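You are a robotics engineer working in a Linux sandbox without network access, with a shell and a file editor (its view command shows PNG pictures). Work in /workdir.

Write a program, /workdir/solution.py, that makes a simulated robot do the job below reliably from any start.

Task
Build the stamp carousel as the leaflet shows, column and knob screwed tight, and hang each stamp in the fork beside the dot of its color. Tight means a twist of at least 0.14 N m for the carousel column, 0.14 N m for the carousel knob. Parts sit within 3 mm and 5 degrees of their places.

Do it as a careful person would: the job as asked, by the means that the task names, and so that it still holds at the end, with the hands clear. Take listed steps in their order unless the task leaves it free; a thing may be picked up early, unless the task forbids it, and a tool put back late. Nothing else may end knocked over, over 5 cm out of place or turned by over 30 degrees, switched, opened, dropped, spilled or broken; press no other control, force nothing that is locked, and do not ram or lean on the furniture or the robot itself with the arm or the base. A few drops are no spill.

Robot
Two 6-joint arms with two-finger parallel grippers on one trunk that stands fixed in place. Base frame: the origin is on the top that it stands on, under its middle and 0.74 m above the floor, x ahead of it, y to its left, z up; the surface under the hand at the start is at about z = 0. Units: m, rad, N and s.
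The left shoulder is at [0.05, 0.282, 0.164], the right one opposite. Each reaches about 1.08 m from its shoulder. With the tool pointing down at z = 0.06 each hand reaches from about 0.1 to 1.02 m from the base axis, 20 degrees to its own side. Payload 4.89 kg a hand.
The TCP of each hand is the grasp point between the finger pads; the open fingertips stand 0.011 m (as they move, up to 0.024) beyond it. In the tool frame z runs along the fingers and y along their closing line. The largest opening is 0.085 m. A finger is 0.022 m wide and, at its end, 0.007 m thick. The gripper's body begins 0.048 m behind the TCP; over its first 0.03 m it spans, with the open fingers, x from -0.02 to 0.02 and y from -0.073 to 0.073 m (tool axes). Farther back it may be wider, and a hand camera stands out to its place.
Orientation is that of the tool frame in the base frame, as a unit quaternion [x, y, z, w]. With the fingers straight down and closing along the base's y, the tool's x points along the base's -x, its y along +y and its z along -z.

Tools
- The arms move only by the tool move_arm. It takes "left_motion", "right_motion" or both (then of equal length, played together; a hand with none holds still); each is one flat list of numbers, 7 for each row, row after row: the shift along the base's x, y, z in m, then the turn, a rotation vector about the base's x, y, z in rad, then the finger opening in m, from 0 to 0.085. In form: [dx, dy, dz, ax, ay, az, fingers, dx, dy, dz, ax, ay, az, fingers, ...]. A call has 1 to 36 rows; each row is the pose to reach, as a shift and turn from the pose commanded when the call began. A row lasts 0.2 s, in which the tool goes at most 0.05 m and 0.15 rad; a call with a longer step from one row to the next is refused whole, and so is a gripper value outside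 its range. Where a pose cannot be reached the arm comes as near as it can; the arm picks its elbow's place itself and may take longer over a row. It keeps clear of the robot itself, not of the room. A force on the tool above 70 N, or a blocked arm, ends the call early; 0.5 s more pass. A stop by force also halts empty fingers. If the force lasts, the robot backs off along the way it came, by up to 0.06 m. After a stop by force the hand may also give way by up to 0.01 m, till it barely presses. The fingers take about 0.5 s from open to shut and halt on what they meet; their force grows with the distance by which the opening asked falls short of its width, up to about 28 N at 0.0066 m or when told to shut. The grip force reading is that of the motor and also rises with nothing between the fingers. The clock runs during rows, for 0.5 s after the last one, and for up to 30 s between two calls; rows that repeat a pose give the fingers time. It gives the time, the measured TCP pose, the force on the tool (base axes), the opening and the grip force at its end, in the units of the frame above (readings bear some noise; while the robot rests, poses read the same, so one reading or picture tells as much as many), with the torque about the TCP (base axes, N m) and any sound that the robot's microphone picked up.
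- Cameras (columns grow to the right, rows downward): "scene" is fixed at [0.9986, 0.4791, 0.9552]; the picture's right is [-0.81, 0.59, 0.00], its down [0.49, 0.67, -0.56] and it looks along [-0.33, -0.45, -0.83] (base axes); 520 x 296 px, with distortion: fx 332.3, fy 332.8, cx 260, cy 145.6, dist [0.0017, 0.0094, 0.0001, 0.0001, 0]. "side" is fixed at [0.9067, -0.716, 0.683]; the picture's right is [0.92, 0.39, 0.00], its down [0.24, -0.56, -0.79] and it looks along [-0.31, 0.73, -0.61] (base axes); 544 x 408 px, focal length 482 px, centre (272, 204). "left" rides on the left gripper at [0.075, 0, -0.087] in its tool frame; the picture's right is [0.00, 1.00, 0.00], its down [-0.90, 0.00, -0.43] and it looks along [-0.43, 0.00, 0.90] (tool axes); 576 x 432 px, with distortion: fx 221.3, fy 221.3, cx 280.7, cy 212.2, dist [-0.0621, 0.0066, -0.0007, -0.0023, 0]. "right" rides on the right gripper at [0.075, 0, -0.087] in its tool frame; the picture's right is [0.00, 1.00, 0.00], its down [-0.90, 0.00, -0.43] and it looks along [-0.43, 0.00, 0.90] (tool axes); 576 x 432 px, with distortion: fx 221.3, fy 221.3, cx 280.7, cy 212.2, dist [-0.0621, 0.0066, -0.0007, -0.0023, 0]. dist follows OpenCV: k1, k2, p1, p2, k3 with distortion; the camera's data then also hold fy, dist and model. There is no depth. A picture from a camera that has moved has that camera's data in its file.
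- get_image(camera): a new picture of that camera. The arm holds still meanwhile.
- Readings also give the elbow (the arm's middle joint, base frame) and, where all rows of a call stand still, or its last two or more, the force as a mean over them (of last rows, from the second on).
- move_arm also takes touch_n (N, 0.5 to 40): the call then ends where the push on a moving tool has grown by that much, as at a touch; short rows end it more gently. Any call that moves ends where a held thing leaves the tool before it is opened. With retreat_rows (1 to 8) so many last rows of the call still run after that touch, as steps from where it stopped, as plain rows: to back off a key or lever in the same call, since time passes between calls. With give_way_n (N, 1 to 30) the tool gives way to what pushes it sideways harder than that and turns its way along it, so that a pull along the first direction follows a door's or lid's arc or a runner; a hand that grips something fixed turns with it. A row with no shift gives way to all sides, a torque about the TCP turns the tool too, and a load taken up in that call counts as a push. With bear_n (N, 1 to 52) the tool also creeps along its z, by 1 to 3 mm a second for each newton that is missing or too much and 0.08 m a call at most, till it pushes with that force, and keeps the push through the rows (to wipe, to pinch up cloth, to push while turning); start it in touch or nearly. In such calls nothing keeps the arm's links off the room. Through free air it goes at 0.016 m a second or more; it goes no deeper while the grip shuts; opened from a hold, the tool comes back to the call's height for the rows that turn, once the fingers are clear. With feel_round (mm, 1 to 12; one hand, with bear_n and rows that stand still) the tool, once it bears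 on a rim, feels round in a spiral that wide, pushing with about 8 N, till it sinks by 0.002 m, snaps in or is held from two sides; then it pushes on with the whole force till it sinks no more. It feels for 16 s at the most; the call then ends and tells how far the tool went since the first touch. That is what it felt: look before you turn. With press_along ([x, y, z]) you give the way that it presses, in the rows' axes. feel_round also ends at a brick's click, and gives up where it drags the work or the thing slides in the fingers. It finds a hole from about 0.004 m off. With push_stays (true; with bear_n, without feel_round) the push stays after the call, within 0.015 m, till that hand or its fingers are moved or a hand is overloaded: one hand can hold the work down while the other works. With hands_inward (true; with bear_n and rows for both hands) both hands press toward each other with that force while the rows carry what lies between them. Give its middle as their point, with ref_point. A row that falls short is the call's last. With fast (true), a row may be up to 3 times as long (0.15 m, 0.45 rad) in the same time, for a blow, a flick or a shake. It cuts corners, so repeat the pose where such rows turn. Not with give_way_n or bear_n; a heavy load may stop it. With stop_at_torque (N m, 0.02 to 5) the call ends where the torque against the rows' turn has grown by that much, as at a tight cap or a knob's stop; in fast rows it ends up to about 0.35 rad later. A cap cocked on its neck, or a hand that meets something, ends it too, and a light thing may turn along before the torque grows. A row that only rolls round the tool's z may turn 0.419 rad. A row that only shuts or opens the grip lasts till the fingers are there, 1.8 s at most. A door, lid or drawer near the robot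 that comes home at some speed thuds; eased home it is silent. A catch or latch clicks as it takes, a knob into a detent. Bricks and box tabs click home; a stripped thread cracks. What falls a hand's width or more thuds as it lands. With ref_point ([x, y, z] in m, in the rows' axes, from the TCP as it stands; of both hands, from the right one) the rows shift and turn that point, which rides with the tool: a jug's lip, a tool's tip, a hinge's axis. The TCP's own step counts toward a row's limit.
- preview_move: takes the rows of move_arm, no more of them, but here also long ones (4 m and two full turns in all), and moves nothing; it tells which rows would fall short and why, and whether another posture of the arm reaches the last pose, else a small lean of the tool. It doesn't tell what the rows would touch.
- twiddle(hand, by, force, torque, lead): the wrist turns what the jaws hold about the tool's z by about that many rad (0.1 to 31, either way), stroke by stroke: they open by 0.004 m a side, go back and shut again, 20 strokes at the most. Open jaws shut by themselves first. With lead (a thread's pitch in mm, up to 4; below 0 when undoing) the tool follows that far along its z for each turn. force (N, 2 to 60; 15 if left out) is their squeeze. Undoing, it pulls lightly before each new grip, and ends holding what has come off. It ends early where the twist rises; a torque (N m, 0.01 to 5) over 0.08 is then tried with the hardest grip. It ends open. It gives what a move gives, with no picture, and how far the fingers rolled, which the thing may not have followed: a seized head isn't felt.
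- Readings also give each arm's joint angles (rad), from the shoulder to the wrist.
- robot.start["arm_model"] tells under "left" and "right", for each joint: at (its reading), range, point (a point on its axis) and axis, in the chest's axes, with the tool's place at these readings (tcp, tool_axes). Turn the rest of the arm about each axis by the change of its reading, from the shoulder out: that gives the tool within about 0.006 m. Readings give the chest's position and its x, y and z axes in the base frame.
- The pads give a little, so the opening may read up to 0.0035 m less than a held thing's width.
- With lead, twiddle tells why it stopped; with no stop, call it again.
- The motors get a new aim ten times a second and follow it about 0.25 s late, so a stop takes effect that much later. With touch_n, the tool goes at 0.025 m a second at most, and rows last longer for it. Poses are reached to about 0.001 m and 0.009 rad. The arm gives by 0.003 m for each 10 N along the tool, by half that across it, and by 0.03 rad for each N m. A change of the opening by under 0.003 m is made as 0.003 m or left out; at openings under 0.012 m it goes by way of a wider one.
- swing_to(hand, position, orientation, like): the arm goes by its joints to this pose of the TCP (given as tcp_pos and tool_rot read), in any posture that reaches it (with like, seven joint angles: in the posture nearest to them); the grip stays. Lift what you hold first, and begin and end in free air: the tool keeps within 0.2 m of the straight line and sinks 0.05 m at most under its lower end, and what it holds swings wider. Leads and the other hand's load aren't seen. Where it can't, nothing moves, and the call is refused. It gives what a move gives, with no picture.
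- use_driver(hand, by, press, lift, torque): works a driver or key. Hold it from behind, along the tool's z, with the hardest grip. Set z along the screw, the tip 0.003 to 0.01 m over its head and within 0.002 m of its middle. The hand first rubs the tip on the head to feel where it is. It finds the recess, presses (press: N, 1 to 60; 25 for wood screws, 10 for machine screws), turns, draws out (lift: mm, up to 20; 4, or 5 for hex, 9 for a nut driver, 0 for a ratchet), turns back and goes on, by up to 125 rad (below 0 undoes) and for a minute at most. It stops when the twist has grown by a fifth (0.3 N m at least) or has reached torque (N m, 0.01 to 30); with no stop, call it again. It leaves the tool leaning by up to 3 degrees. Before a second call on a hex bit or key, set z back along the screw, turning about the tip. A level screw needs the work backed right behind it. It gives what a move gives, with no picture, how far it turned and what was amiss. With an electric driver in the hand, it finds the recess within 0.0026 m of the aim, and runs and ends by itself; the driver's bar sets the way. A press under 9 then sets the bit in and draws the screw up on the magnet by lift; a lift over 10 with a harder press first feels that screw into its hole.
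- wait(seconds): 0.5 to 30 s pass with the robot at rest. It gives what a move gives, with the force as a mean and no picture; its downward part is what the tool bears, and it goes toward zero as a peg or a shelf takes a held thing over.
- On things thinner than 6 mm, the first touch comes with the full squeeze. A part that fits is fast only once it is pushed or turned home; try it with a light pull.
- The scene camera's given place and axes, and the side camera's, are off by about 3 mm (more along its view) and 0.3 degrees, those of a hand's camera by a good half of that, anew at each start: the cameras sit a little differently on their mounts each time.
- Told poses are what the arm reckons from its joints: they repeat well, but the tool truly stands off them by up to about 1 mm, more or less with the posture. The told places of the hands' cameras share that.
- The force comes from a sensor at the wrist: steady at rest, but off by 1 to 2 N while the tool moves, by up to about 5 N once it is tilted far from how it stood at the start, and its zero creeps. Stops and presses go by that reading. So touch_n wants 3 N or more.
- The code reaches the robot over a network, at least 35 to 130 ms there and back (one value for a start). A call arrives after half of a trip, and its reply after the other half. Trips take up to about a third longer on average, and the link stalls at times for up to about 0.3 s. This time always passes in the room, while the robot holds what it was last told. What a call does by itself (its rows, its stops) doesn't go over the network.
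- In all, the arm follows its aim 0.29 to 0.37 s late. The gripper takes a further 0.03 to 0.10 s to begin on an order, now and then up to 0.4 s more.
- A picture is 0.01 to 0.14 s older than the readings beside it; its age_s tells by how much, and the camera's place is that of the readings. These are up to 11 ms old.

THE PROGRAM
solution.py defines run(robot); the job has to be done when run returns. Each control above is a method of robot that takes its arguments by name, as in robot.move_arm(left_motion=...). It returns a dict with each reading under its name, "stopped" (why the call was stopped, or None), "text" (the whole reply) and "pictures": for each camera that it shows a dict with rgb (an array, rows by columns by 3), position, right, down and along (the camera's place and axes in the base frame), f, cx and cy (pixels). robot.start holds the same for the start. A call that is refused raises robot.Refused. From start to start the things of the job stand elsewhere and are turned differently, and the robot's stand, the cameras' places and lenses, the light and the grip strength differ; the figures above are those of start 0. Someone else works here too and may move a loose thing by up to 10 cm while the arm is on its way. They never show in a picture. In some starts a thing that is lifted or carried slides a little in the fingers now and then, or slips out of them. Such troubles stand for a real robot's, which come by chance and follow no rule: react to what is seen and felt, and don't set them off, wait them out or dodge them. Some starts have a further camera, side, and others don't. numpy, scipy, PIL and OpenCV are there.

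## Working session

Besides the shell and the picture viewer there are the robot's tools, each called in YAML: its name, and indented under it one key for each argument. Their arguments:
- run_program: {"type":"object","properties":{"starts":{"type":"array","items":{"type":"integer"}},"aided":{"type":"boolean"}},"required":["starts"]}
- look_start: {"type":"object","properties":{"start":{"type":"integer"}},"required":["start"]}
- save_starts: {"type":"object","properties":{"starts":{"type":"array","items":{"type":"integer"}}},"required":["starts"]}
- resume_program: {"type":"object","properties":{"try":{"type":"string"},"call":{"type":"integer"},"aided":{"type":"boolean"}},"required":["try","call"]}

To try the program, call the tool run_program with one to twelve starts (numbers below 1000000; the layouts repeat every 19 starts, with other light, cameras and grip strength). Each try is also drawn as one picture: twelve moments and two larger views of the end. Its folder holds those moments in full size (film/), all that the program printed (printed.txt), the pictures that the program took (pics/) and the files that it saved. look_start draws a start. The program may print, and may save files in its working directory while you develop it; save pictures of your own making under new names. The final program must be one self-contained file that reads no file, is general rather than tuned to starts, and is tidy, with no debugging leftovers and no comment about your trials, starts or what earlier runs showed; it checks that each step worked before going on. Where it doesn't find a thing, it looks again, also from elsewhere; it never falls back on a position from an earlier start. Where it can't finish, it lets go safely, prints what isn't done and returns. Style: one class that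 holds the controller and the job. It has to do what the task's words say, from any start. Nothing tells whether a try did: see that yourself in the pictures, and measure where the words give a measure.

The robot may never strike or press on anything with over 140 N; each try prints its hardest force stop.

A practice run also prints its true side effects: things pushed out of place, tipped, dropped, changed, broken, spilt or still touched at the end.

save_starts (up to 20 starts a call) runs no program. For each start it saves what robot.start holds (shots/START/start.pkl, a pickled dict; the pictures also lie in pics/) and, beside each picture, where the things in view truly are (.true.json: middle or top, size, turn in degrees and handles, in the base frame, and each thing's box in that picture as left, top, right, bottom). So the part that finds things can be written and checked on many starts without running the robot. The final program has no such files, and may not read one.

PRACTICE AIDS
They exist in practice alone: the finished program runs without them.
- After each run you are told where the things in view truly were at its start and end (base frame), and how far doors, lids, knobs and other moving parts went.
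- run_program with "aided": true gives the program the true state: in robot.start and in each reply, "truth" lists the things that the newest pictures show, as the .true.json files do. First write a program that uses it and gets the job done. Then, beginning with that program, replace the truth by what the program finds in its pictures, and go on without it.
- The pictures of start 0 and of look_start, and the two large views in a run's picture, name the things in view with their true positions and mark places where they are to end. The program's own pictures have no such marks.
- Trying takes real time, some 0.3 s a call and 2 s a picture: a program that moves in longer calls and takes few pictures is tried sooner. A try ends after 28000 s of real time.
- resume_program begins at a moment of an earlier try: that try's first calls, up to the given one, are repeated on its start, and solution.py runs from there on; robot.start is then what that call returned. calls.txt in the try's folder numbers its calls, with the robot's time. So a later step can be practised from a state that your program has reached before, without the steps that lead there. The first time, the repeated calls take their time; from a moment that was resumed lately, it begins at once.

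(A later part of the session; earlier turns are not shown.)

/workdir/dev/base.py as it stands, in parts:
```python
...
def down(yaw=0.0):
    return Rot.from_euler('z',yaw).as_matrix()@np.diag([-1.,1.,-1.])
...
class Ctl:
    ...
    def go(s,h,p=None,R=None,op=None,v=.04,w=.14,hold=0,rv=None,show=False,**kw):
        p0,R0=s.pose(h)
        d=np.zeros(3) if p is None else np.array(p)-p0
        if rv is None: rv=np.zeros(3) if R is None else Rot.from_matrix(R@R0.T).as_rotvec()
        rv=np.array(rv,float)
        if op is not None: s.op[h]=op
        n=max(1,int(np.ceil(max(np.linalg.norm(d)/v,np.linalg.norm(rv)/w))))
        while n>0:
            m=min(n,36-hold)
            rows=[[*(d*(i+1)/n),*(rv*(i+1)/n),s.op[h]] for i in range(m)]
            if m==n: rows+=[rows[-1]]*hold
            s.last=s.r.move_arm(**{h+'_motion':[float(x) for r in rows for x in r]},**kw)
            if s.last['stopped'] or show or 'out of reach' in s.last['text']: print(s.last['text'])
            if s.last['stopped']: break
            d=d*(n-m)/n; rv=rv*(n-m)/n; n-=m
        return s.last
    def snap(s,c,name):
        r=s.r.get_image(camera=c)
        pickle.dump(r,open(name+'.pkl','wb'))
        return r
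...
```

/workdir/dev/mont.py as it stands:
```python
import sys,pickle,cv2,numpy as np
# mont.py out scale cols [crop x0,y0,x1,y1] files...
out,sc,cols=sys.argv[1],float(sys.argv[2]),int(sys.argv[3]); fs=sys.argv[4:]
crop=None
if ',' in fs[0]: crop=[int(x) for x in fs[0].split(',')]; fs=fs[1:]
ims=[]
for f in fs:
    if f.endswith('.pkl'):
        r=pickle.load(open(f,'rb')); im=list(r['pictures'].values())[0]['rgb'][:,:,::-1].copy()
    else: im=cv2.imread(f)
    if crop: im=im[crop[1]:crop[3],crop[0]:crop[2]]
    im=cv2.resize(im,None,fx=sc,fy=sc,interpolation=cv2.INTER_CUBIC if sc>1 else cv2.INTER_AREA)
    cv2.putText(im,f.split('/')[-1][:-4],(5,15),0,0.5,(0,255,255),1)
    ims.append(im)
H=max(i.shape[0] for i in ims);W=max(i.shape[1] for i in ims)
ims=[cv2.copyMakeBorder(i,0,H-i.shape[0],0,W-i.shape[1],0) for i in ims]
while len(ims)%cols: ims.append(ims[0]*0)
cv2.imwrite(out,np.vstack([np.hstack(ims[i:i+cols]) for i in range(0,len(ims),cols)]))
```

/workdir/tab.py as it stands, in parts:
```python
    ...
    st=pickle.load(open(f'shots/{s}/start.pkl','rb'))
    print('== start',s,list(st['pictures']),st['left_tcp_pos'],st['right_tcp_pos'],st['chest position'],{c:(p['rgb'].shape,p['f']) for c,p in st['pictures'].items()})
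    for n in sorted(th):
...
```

View /workdir/pics/a.png

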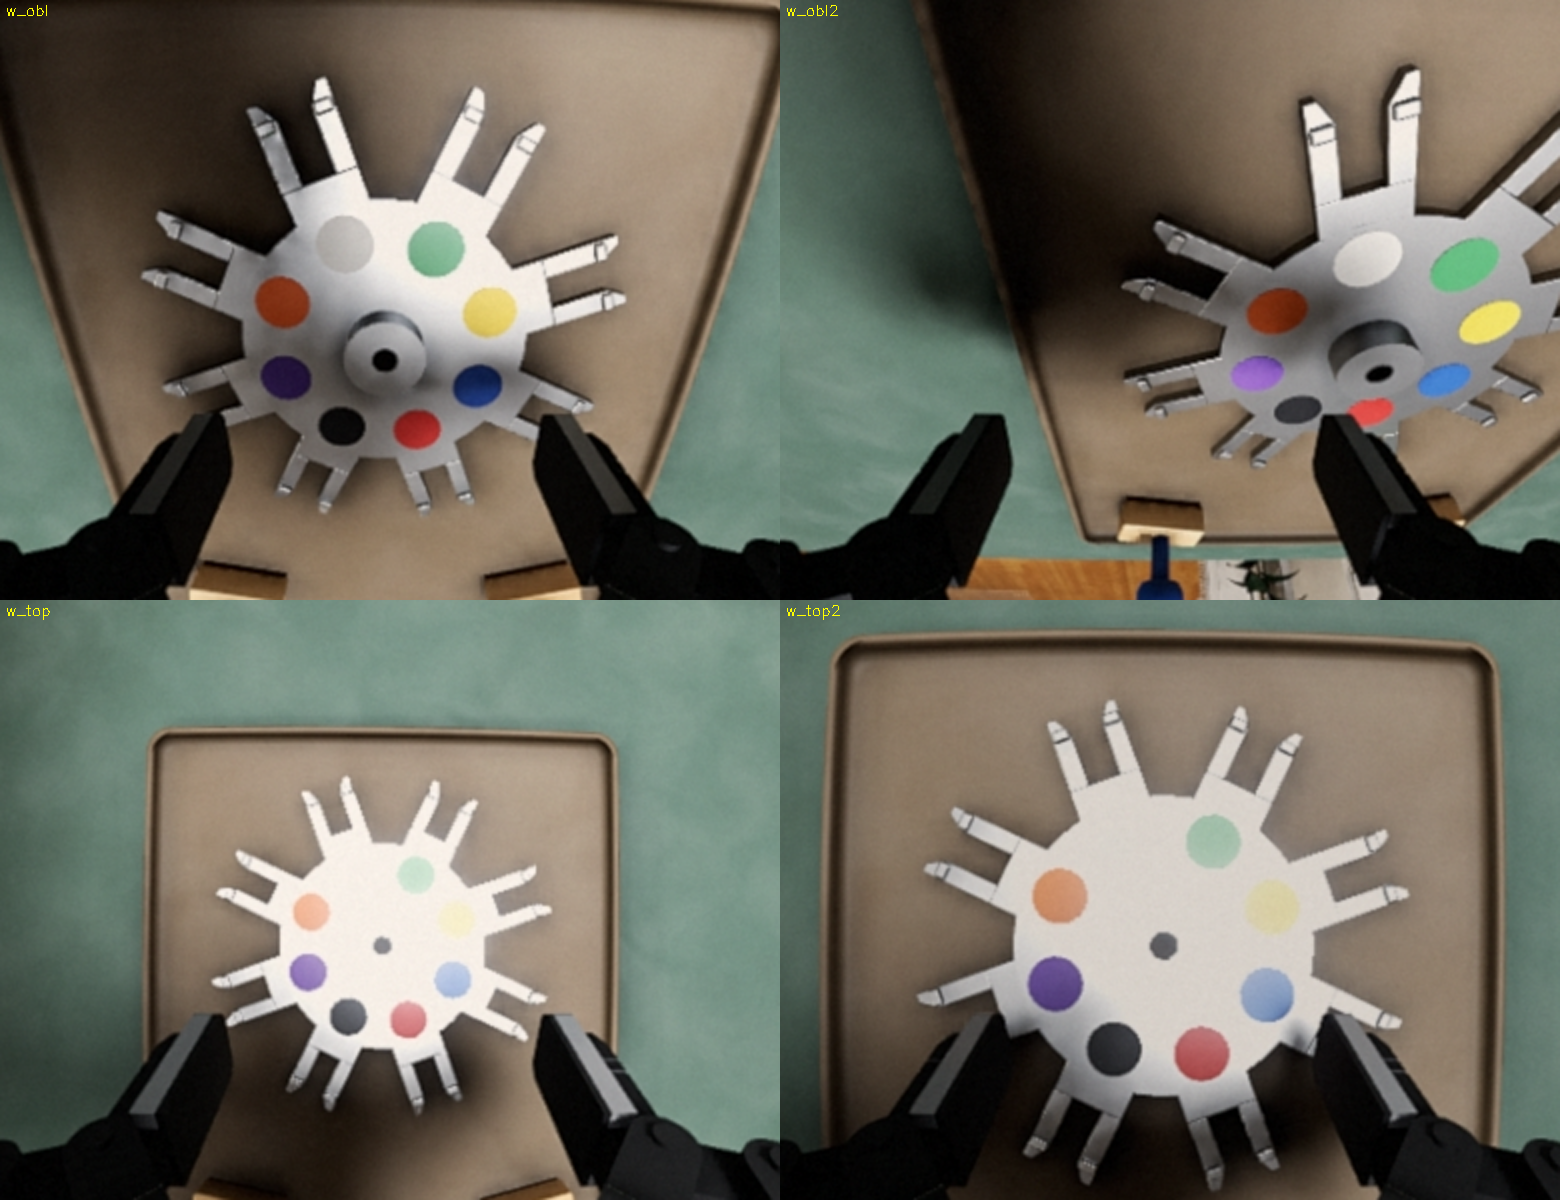

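View /workdir/pics/b.png

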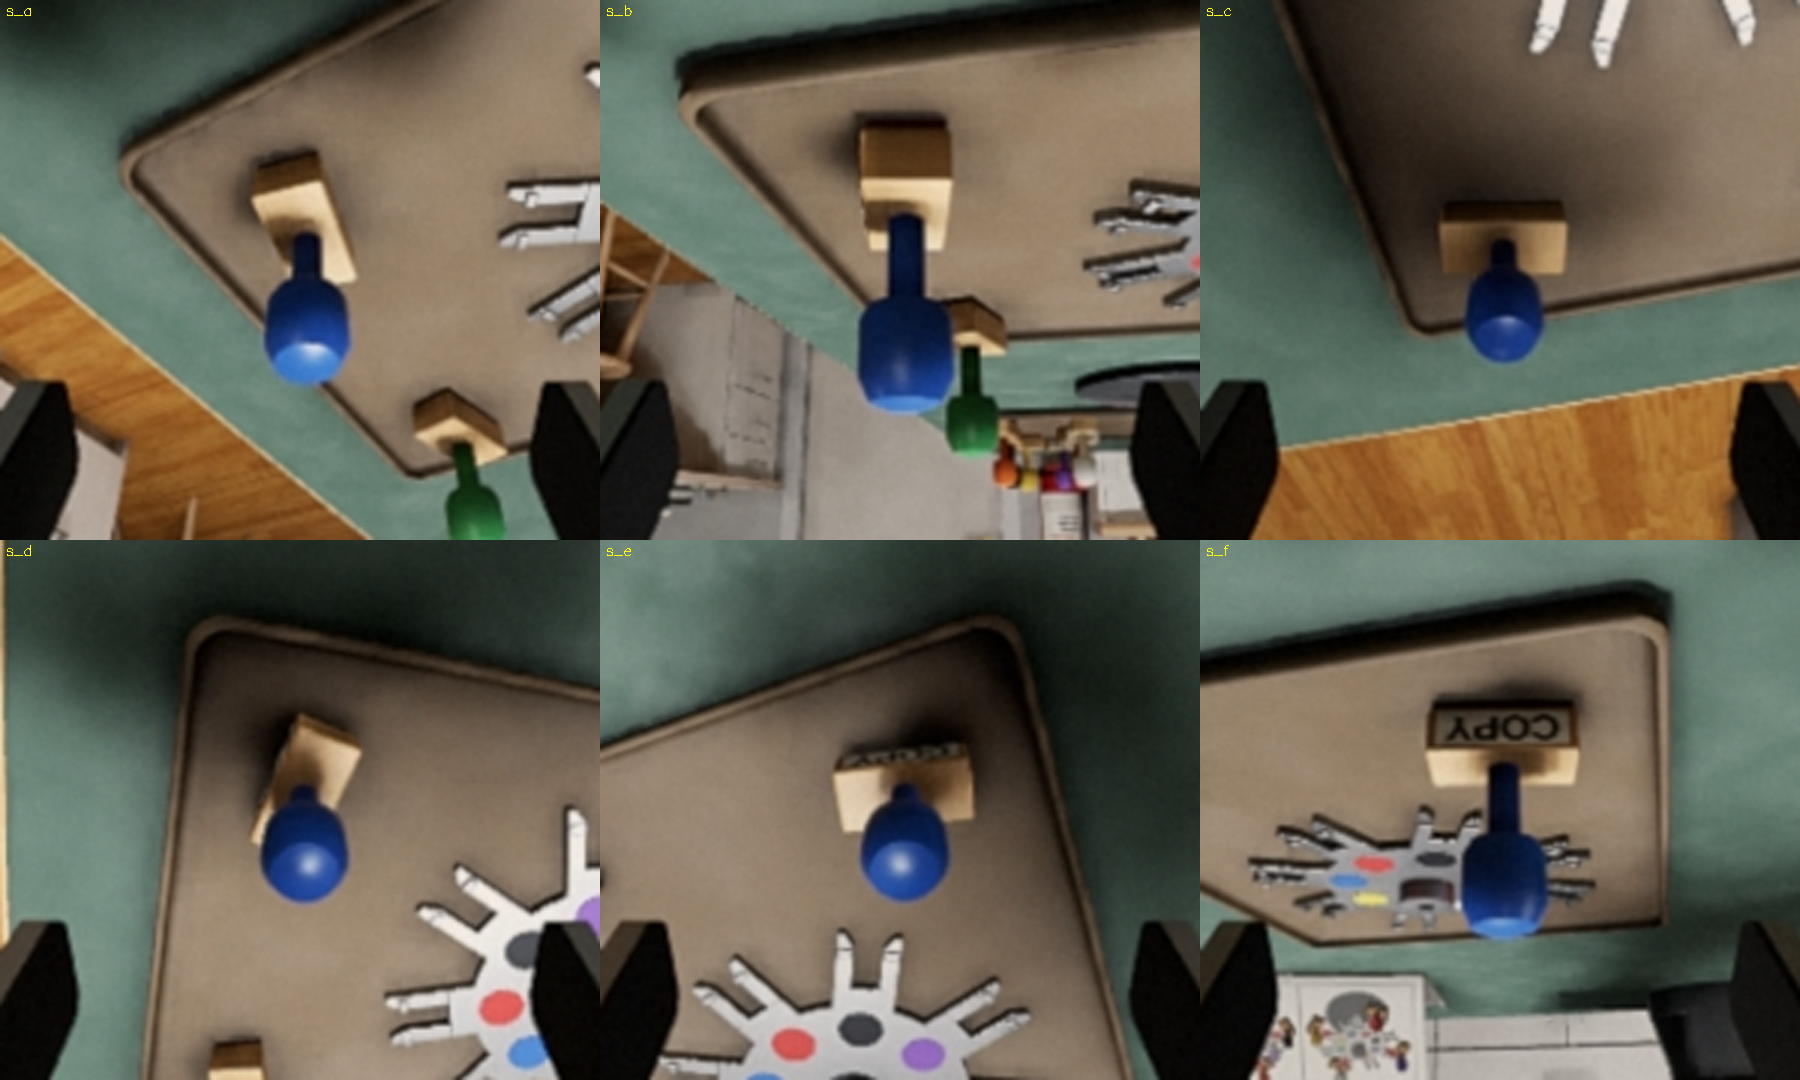

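View /workdir/pics/c.png

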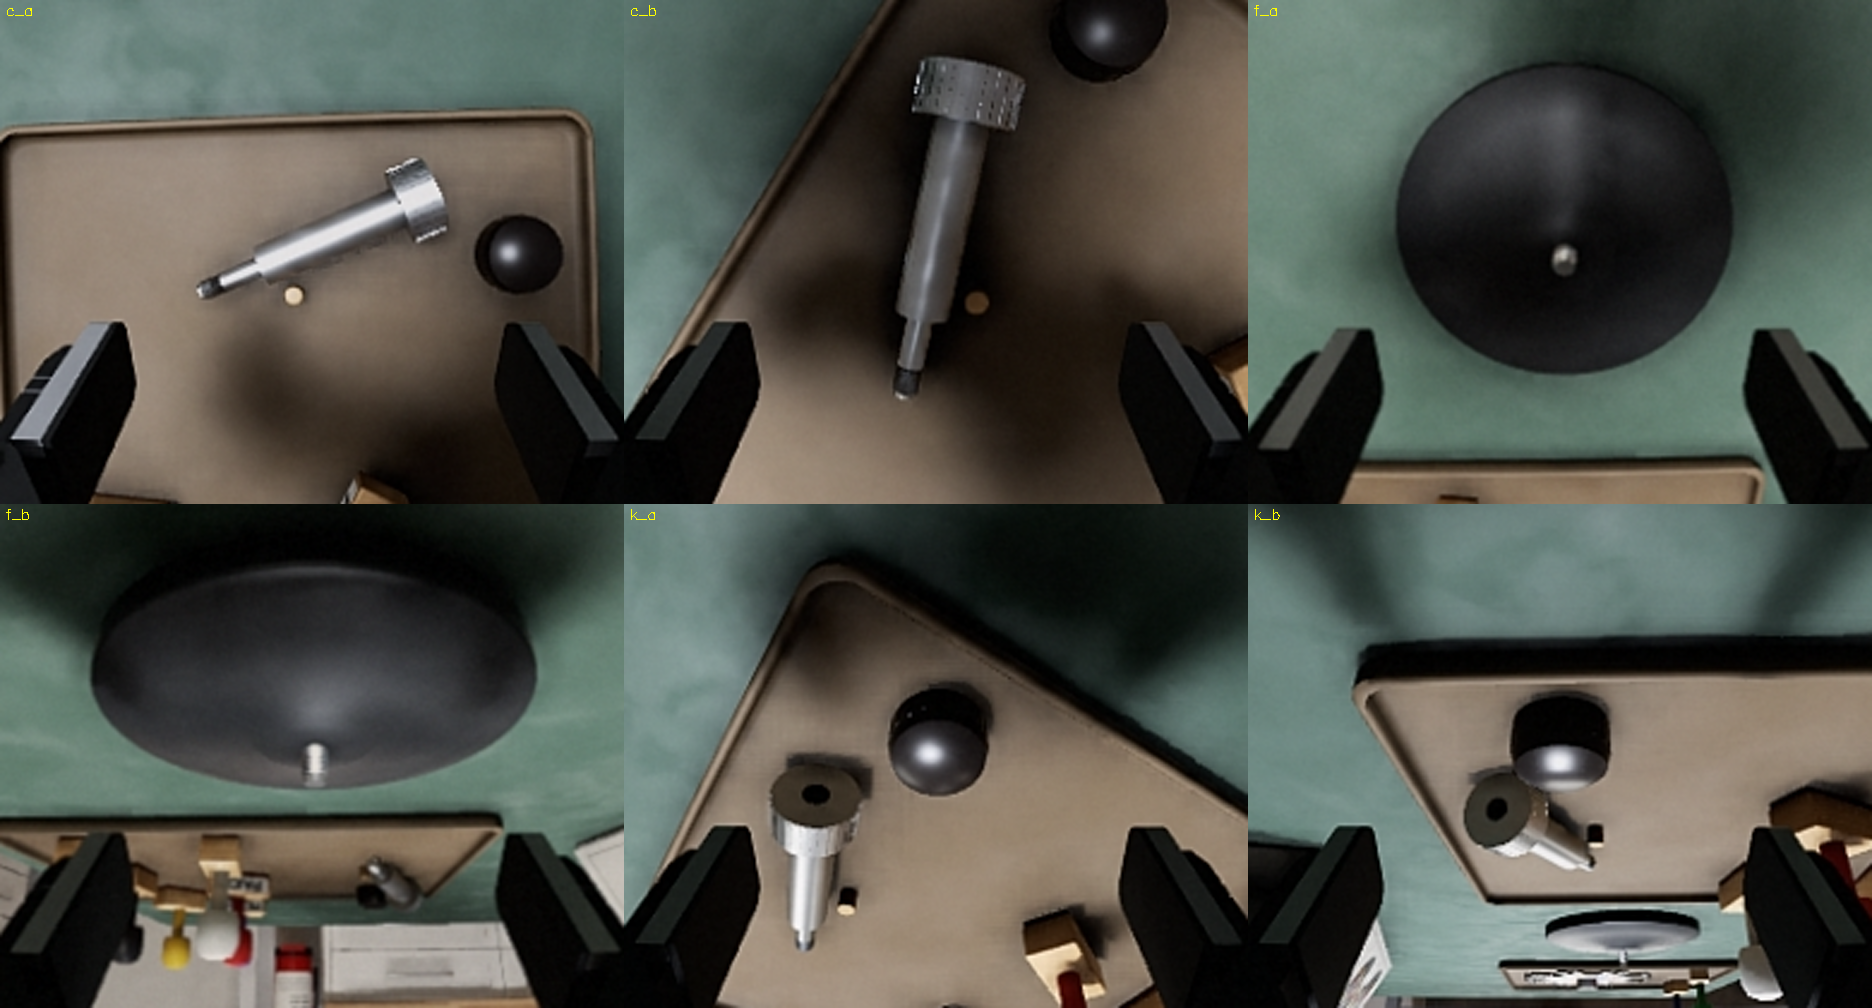

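```bash
cd /workdir; cat > dev/cam.py <<'E'
import numpy as np, cv2, pickle
class View:
    def __init__(s,p):
        s.rgb=p['rgb']; s.p=np.array(p['position'],float)
        M=np.array([p['right'],p['down'],p['along']],float); u,_,vt=np.linalg.svd(M); s.R=u@vt
        s.K=np.array([[p['f'],0,p['cx']],[0,p.get('fy',p['f']),p['cy']],[0,0,1]]); s.d=np.array(p.get('dist',[0]*5),float)
    def proj(s,X):
        X=np.asarray(X,float); q=(X-s.p)@s.R.T; x=q[...,0]/q[...,2]; y=q[...,1]/q[...,2]; r2=x*x+y*y
        k1,k2,p1,p2,k3=s.d; g=1+r2*(k1+r2*(k2+r2*k3))
        return np.stack([s.K[0,0]*(x*g+2*p1*x*y+p2*(r2+2*x*x))+s.K[0,2],s.K[1,1]*(y*g+p1*(r2+2*y*y)+2*p2*x*y)+s.K[1,2]],-1)
    def ray(s,uv):
        n=cv2.undistortPoints(np.array(uv,float).reshape(-1,1,2),s.K,s.d).reshape(-1,2)
        return np.c_[n,np.ones(len(n))]@s.R
    def plane(s,o,ex,ey,xr,yr,res):
        a,b=np.meshgrid(np.arange(*xr,res),np.arange(yr[1],yr[0],-res))
        X=np.array(o)+a[...,None]*np.array(ex)+b[...,None]*np.array(ey)
        uv=s.proj(X).astype(np.float32)
        return cv2.remap(s.rgb,uv[...,0],uv[...,1],cv2.INTER_CUBIC)
def load(f): return View(list(pickle.load(open(f,'rb'))['pictures'].values())[0])
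def grid(im,xr,yr,res,step=.005,gain=1):
    im=np.ascontiguousarray((255*(im[:,:,::-1]/255.)**(1/gain)).astype(np.uint8)); o=im.copy()
    for k in range(int(np.ceil(xr[0]/step)),int(xr[1]/step)+1):
        u=int(round((k*step-xr[0])/res)); cv2.line(o,(u,0),(u,im.shape[0]),(0,255,255) if k%2==0 else (255,255,0),1)
        if k%2==0: cv2.putText(im,str(round(k*step*1000)),(u+2,12),0,.4,(0,0,255),1);cv2.putText(o,str(round(k*step*1000)),(u+2,12),0,.4,(0,0,255),1)
    for k in range(int(np.ceil(yr[0]/step)),int(yr[1]/step)+1):
        u=int(round((yr[1]-k*step)/res)); cv2.line(o,(0,u),(im.shape[1],u),(0,255,255) if k%2==0 else (255,255,0),1)
        if k%2==0: cv2.putText(im,str(round(k*step*1000)),(2,u-2),0,.4,(0,0,255),1);cv2.putText(o,str(round(k*step*1000)),(2,u-2),0,.4,(0,0,255),1)
    return cv2.addWeighted(im,.7,o,.3,0)
E
cat > dev/m1.py <<'E'
import sys; sys.path.insert(0,'dev')
from cam import *
R='runs/005_start0/'
res=.000125
out=[]
v=load(R+'w_top2.pkl'); a=np.radians(109+45*1); ex=np.array([np.cos(a),np.sin(a),0]); ey=np.array([-np.sin(a),np.cos(a),0])
xr=(-.04,.095);yr=(-.03,.03)
out.append(grid(v.plane([.496,-.25,.008],ex,ey,xr,yr,res),xr,yr,res))
v=load(R+'w_obl.pkl')
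out.append(grid(v.plane([.496,-.25,.008],ex,ey,xr,yr,res),xr,yr,res))
v=load(R+'c_a.pkl'); a=np.radians(-66); t=np.radians(-5); ex=np.array([np.cos(a)*np.cos(t),np.sin(a)*np.cos(t),np.sin(t)]); ey=np.array([-np.sin(a),np.cos(a),0])
xr=(-.0675,.0675);yr=(-.02,.02)
out.append(grid(v.plane([.456,.303,.014],ex,ey,xr,yr,res),xr,yr,res))
W=min(o.shape[1] for o in out)
cv2.imwrite('pics/a.png',np.vstack([o[:,:W] for o in out]))
out=[]
v=load(R+'s_b.pkl'); a=np.radians(77); ex=np.array([np.sin(a),-np.cos(a),0])
xr=(-.03,.03);yr=(-.005,.08)
out.append(grid(v.plane([.63,-.321,.004],ex,[0,0,1],xr,yr,res),xr,yr,res,gain=1.5))
v=load(R+'s_f.pkl'); a=np.radians(167); ex=np.array([np.sin(a),-np.cos(a),0])
out.append(grid(v.plane([.63,-.321,.004],ex,[0,0,1],xr,yr,res),xr,yr,res,gain=1.5))
v=load(R+'f_b.pkl'); 
out.append(grid(v.plane([.512,.052,0],[1,0,0],[0,0,1],xr,yr,res),xr,yr,res,gain=1.5))
cv2.imwrite('pics/b.png',np.hstack(out))
E
python3 dev/m1.py
```

```text
(no output)
```

View /workdir/pics/a.png

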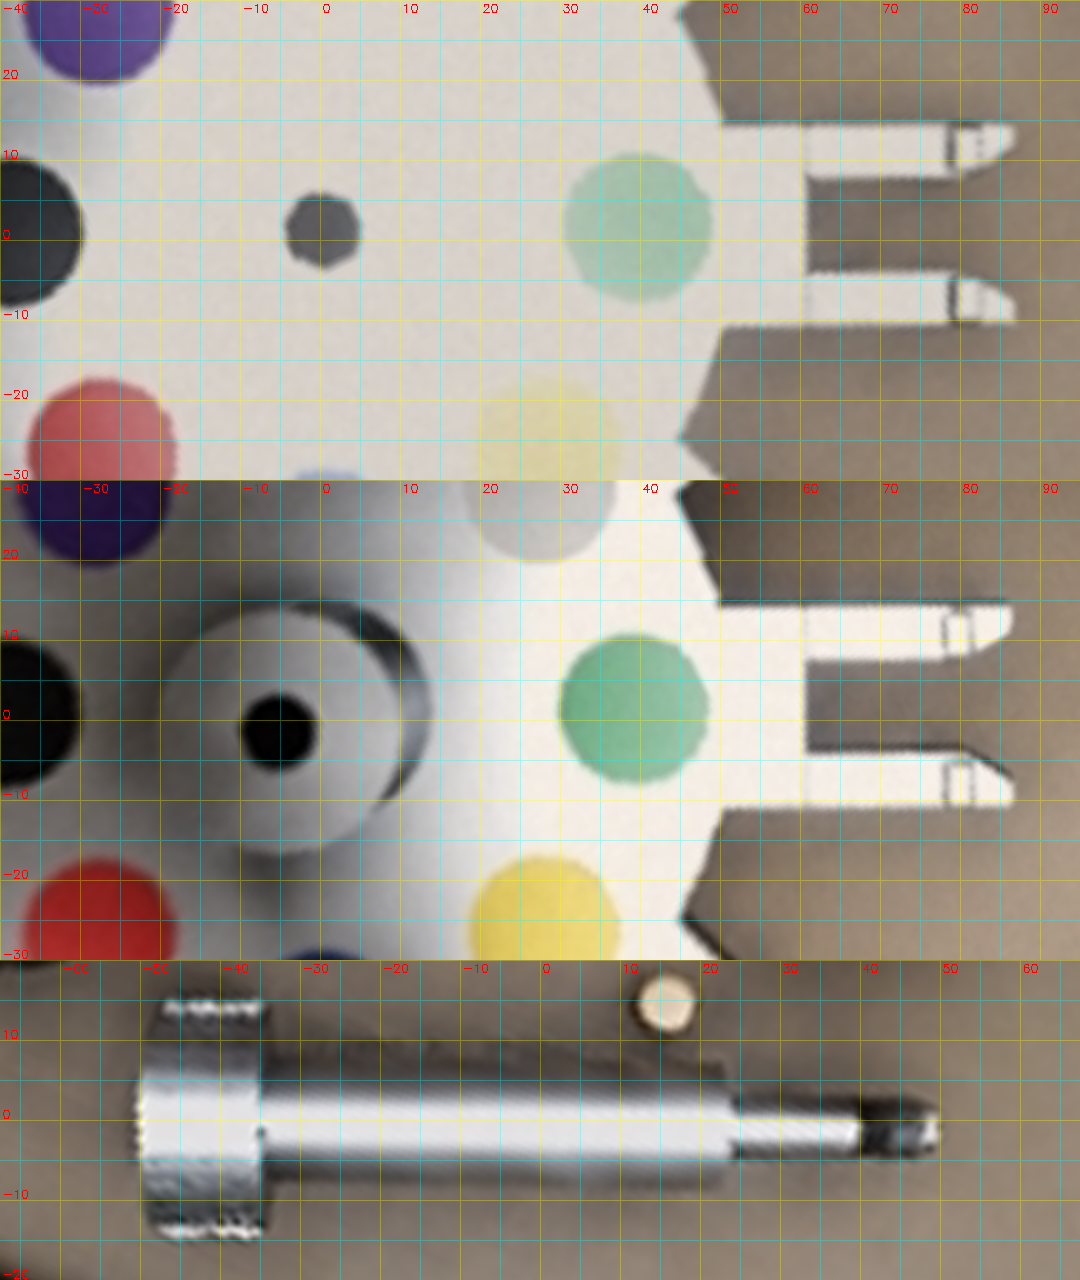

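View /workdir/pics/b.png

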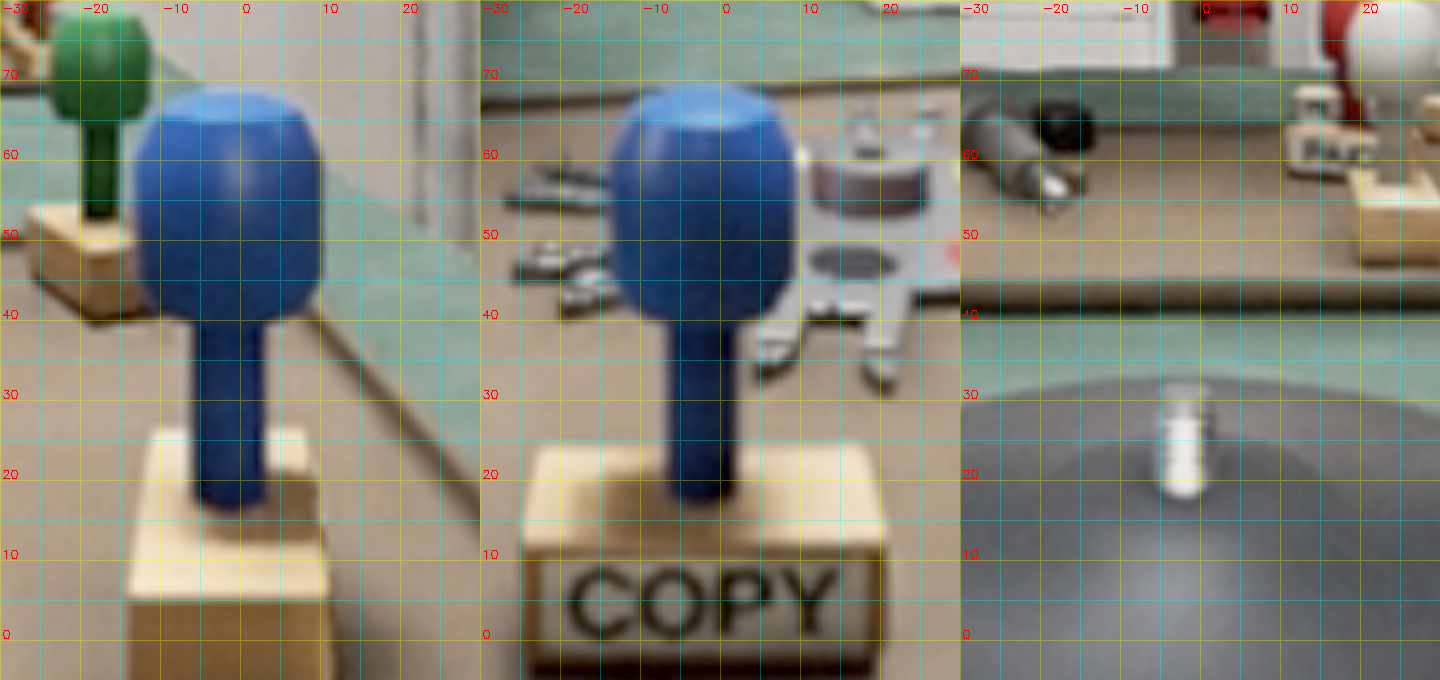

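```bash
cd /workdir; cat > dev/m2.py <<'E'
import sys; sys.path.insert(0,'dev')
from cam import *
R='runs/004_start0/'
a=np.radians(78); u=np.array([np.cos(a),np.sin(a),0]); n=np.array([np.sin(a),-np.cos(a),0]); t=np.radians(35)
w=-n*np.sin(t)+np.array([0,0,np.cos(t)])
v=load(R+'leaf_5.pkl')
xr=(0.0,.21);yr=(-.16,-.03);res=.00013
im=v.plane([.202,.064,.133],u,w,xr,yr,res)
cv2.imwrite('pics/a.png',grid(im,xr,yr,res,step=.05,gain=1.8))
E
python3 dev/m2.py; python3 -c "
import cv2;im=cv2.imread('/workdir/runs/005_start0/film.png');print(im.shape)"
```

```text
(1000, 1280, 3)
```

View /workdir/pics/a.png

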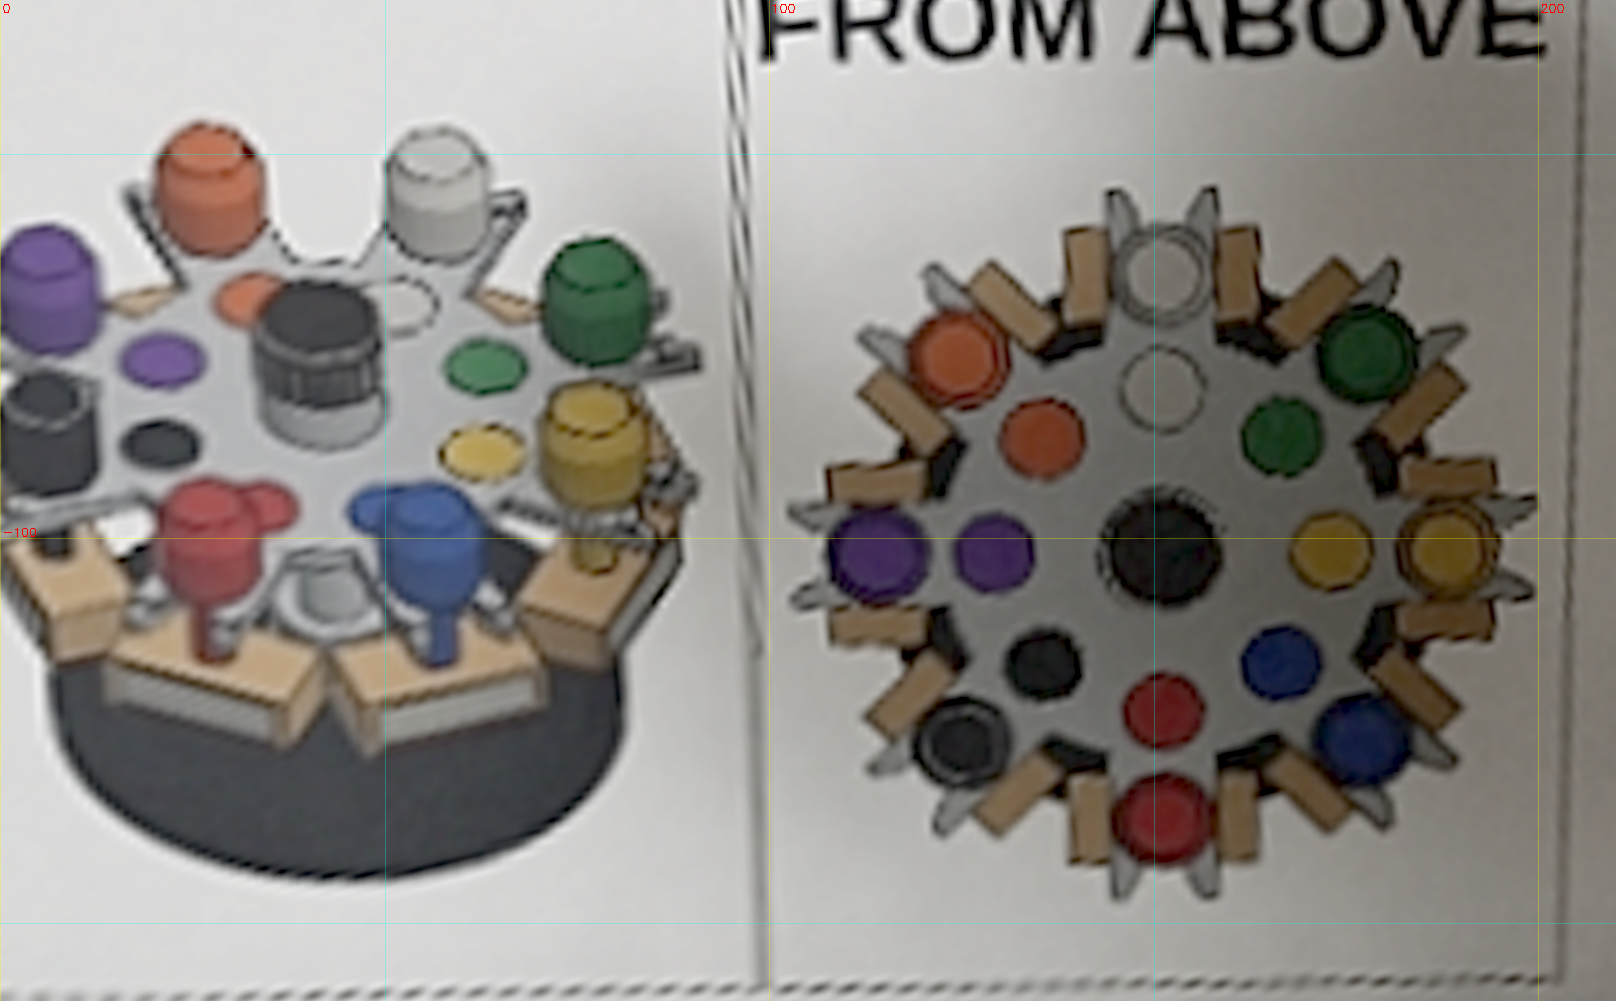

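View /workdir/runs/005_start0/film.png

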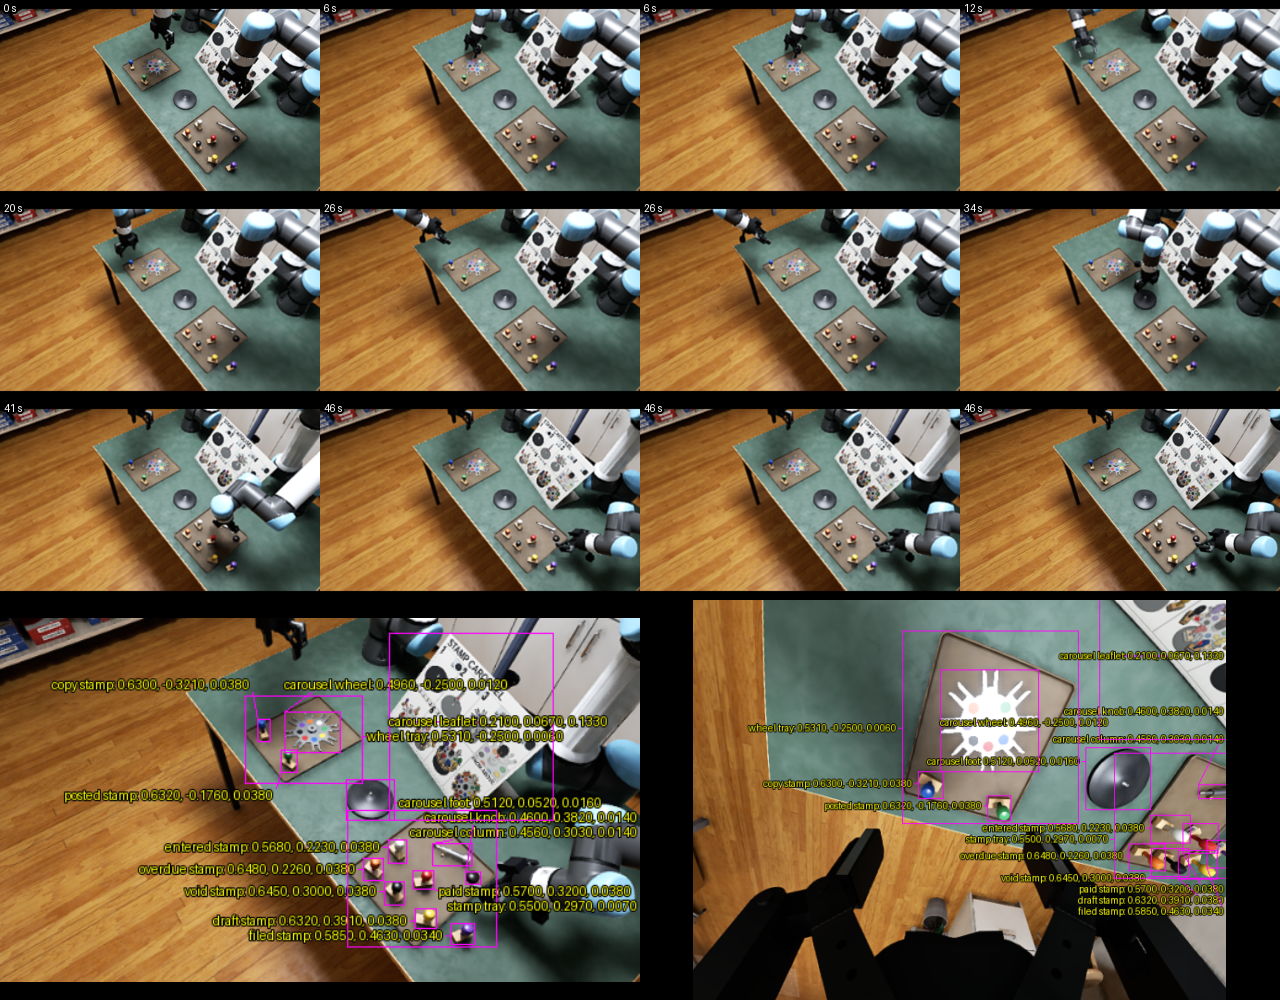

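```bash
cd /workdir
cat >> dev/base.py <<'E'
    def brief(s,h,tag=''):
        r=s.last
        print(tag,r['time'],r[h+'_tcp_pos'],'F',r[h+'_ft_force'],'M',r[h+'_moment'],'op',r[h+'_opening'],r[h+'_grasp_force'],'j7',r[h+'_joint angles'][6],r['stopped'])
        for l in r['text'].split('\n'):
            if not any(l.startswith(x) for x in('time','left_','right_','chest','left joints','right joints')): print('   >',l)
    def truth(s,*names,cam='side'):
        r=s.r.get_image(camera=cam); T={t['name'].split()[-1] if 'carousel' in t['name'] else t['name'].split()[0]:t for t in r['truth'] if 'tray' not in t['name']}
        for n in names:
            if n in T: print('   T',n,{k:v for k,v in T[n].items() if k not in('name','size','box')})
        return T
E
sed -i "s/if s.last\['stopped'\] or show or/if show or/" dev/base.py
cat dev/base.py > solution.py; cat >> solution.py <<'E'
def run(robot):
    c=Ctl(robot); h='left'
    c.go('right',[.55,-.4,.3])
    c.go(h,[.475,.3,.2],down(),op=.04); c.snap(h,'a0')
    c.go(h,[.475,.3,.064]); c.brief(h,'down'); c.snap(h,'a1')
    c.go(h,op=0,hold=1); c.brief(h,'grip'); c.snap(h,'a2')
    c.go(h,[.475,.3,.17]); c.brief(h,'lift')
    c.go(h,[.546,.061,.17]); c.snap(h,'a3')
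    c.go(h,[.546,.061,.097],hold=2); c.brief(h,'above'); c.snap(h,'a4'); c.truth('column','foot')
    c.go(h,[.546,.061,.075],touch_n=4); c.brief(h,'touch'); c.truth('column','foot')
    c.go(h,hold=2,bear_n=8,feel_round=4); c.brief(h,'feel'); c.truth('column','foot'); c.snap(h,'a5')
    for i in range(3):
        c.last=robot.twiddle(hand=h,by=31,force=20,torque=.2,lead=1.25); c.brief(h,'tw'); c.truth('column','foot')
E
```

```text
(no output)
```

run_program:
  starts: [4]
  aided: true

```text
start 4: the program ran to its end; ended at 159 s after 24 calls; force stops 0; side effects: none; picture: runs/006_start4/film.png
truly, at the start (base frame, m): carousel foot middle [0.546, 0.061, 0.016], turned 80.0 degrees; carousel wheel middle [0.493, -0.175, 0.012], turned 112.0 degrees; paid stamp middle [0.568, 0.289, 0.038], turned 133.0 degrees; copy stamp middle [0.631, -0.241, 0.038], turned 80.0 degrees; draft stamp middle [0.518, 0.46, 0.034], turned 157.0 degrees; posted stamp middle [0.626, -0.096, 0.038], turned 107.0 degrees; entered stamp middle [0.565, 0.225, 0.038], turned 84.0 degrees; overdue stamp middle [0.645, 0.225, 0.038], turned 100.0 degrees; filed stamp middle [0.586, 0.366, 0.038], turned 126.0 degrees; void stamp middle [0.641, 0.315, 0.038], turned -97.0 degrees; carousel column middle [0.475, 0.3, 0.052], turned 90.0 degrees; carousel knob middle [0.455, 0.363, 0.014], turned -22.0 degrees; stamp tray middle [0.55, 0.3, 0.007], turned 90.0 degrees; wheel tray middle [0.528, -0.174, 0.006], turned 92.0 degrees; carousel leaflet middle [0.211, 0.007, 0.133], turned 74.0 degrees
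truly, at the end (base frame, m): carousel foot middle [0.544, 0.062, 0.016], turned 77.0 degrees; carousel wheel middle [0.493, -0.175, 0.012], turned 112.0 degrees; paid stamp middle [0.568, 0.289, 0.038], turned 133.0 degrees; copy stamp middle [0.631, -0.241, 0.038], turned 80.0 degrees; draft stamp middle [0.518, 0.46, 0.034], turned 157.0 degrees; posted stamp middle [0.626, -0.096, 0.038], turned 107.0 degrees; entered stamp middle [0.565, 0.225, 0.038], turned 84.0 degrees; overdue stamp middle [0.645, 0.225, 0.038], turned 100.0 degrees; filed stamp middle [0.586, 0.366, 0.038], turned 126.0 degrees; void stamp middle [0.641, 0.315, 0.038], turned -97.0 degrees; carousel column middle [0.544, 0.062, 0.069], turned 94.0 degrees; carousel knob middle [0.455, 0.363, 0.014], turned -22.0 degrees; wheel tray middle [0.528, -0.174, 0.006], turned 92.0 degrees; stamp tray middle [0.55, 0.3, 0.007], turned 90.0 degrees; carousel leaflet middle [0.211, 0.007, 0.133], turned 74.0 degrees
, 0.085] F [-0.8, 0.2, 0.6] M [0.0, -0.14, 0.01] op 0.016 23.5 j7 0.414 stopped in row 1 (left hand): the force on the tool changed by as much as was asked; the commanded pose now lies on the row's line, as far along as the tool got
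   > stopped in row 1 (left hand): the force on the tool changed by as much as was asked; the commanded pose now lies on the row's line, as far along as the tool got
   T column {'centre': [0.546, 0.061, 0.073], 'yaw': 90.0, 'tilt': 0, 'foot_top_z': [0.025, 0.122]}
   T foot {'centre': [0.546, 0.061, 0.016], 'yaw': 80.0, 'tilt': 0, 'foot_top_z': [0.0, 0.031]}
feel 18.9 [0.5441, 0.0626, 0.0848] F [-4.0, 2.9, 1.6] M [0.07, -0.02, -0.01] op 0.016 23.9 j7 0.412 stopped in row 3 (left hand): it sank and bears again, or is held from two sides; the commanded pose is now the measured one
   > the left tool went since the first touch: [-0.0021, 0.0011, -0.0002]
   > stopped in row 3 (left hand): it sank and bears again, or is held from two sides; the commanded pose is now the measured one
   T column {'centre': [0.544, 0.062, 0.073], 'yaw': 89.0, 'tilt': 0, 'foot_top_z': [0.025, 0.122]}
   T foot {'centre': [0.544, 0.062, 0.016], 'yaw': 79.0, 'tilt': 0, 'foot_top_z': [0.0, 0.031]}
tw 81.9 [0.5443, 0.0614, 0.0809] F [-0.1, -0.6, -0.3] M [0.1, -0.01, -0.01] op 0.0254 0.0 j7 -2.543 None
   > fingers rolled: 18.675
   > strokes: 7
   T column {'centre': [0.545, 0.061, 0.07], 'yaw': 101.0, 'tilt': 0, 'foot_top_z': [0.022, 0.118]}
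   T foot {'centre': [0.545, 0.061, 0.016], 'yaw': 78.0, 'tilt': 0, 'foot_top_z': [0.0, 0.031]}
tw 128.0 [0.5436, 0.0618, 0.0796] F [-0.8, -0.5, -0.6] M [0.07, -0.12, -0.02] op 0.0254 0.1 j7 0.225 it turns too hard, or the strokes slip, at about 0.18 N m
   > fingers rolled: 6.475
   > strokes: 5
   > stopped: it turns too hard, or the strokes slip, at about 0.18 N m
   T column {'centre': [0.544, 0.061, 0.069], 'yaw': 99.0, 'tilt': 0, 'foot_top_z': [0.02, 0.117]}
   T foot {'centre': [0.544, 0.061, 0.016], 'yaw': 78.0, 'tilt': 0, 'foot_top_z': [0.0, 0.031]}
tw 159.4 [0.5434, 0.062, 0.0791] F [-0.4, -0.7, 0.0] M [0.12, -0.06, 0.0] op 0.0254 0.1 j7 -0.424 it turns too hard, or the strokes slip, at about 0.19 N m
   > fingers rolled: 3.072
   > strokes: 4
   > stopped: it turns too hard, or the strokes slip, at about 0.19 N m
   T column {'centre': [0.544, 0.062, 0.069], 'yaw': 94.0, 'tilt': 0, 'foot_top_z': [0.02, 0.117]}
   T foot {'centre': [0.544, 0.062, 0.016], 'yaw': 77.0, 'tilt': 0, 'foot_top_z': [0.0, 0.031]}
```

```bash
cd /workdir; R=runs/006_start4; head -12 $R/printed.txt; cat $R/calls.txt | tail -12; python3 dev/mont.py pics/a.png 1.5 3 80,60,500,432 $R/a?.pkl
```

```text
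down 5.6 [0.475, 0.2996, 0.0638] F [0.6, -0.5, 0.5] M [0.07, 0.08, 0.01] op 0.0406 0.0 j7 -0.031 None
grip 7.0 [0.475, 0.2996, 0.0641] F [-0.3, -0.4, 1.3] M [0.01, 0.02, 0.01] op 0.016 23.7 j7 -0.031 None
lift 8.5 [0.4753, 0.2997, 0.1699] F [0.0, -0.2, -1.4] M [0.03, -0.01, 0.0] op 0.016 23.5 j7 -0.031 None
above 12.3 [0.5465, 0.0615, 0.0974] F [0.0, -0.1, -0.8] M [0.02, -0.01, 0.01] op 0.016 23.3 j7 0.412 None
   T column {'centre': [0.546, 0.061, 0.086], 'yaw': 90.0, 'tilt': 0, 'foot_top_z': [0.037, 0.134]}
   T foot {'centre': [0.546, 0.061, 0.016], 'yaw': 80.0, 'tilt': 0, 'foot_top_z': [0.0, 0.031]}
touch 14.0 [0.5462, 0.0614, 0.085] F [-0.8, 0.2, 0.6] M [0.0, -0.14, 0.01] op 0.016 23.5 j7 0.414 stopped in row 1 (left hand): the force on the tool changed by as much as was asked; the commanded pose now lies on the row's line, as far along as the tool got
   > stopped in row 1 (left hand): the force on the tool changed by as much as was asked; the commanded pose now lies on the row's line, as far along as the tool got
   T column {'centre': [0.546, 0.061, 0.073], 'yaw': 90.0, 'tilt': 0, 'foot_top_z': [0.025, 0.122]}
   T foot {'centre': [0.546, 0.061, 0.016], 'yaw': 80.0, 'tilt': 0, 'foot_top_z': [0.0, 0.031]}
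feel 18.9 [0.5441, 0.0626, 0.0848] F [-4.0, 2.9, 1.6] M [0.07, -0.02, -0.01] op 0.016 23.9 j7 0.412 stopped in row 3 (left hand): it sank and bears again, or is held from two sides; the commanded pose is now the measured one
   > the left tool went since the first touch: [-0.0021, 0.0011, -0.0002]
13 12.5 s get_image
14 14.0 s move_arm
15 14.1 s get_image
16 18.9 s move_arm
17 19.0 s get_image
18 19.1 s get_image
19 81.9 s twiddle
20 82.0 s get_image
21 128.0 s twiddle
22 128.1 s get_image
23 159.4 s twiddle
24 159.4 s get_image
```

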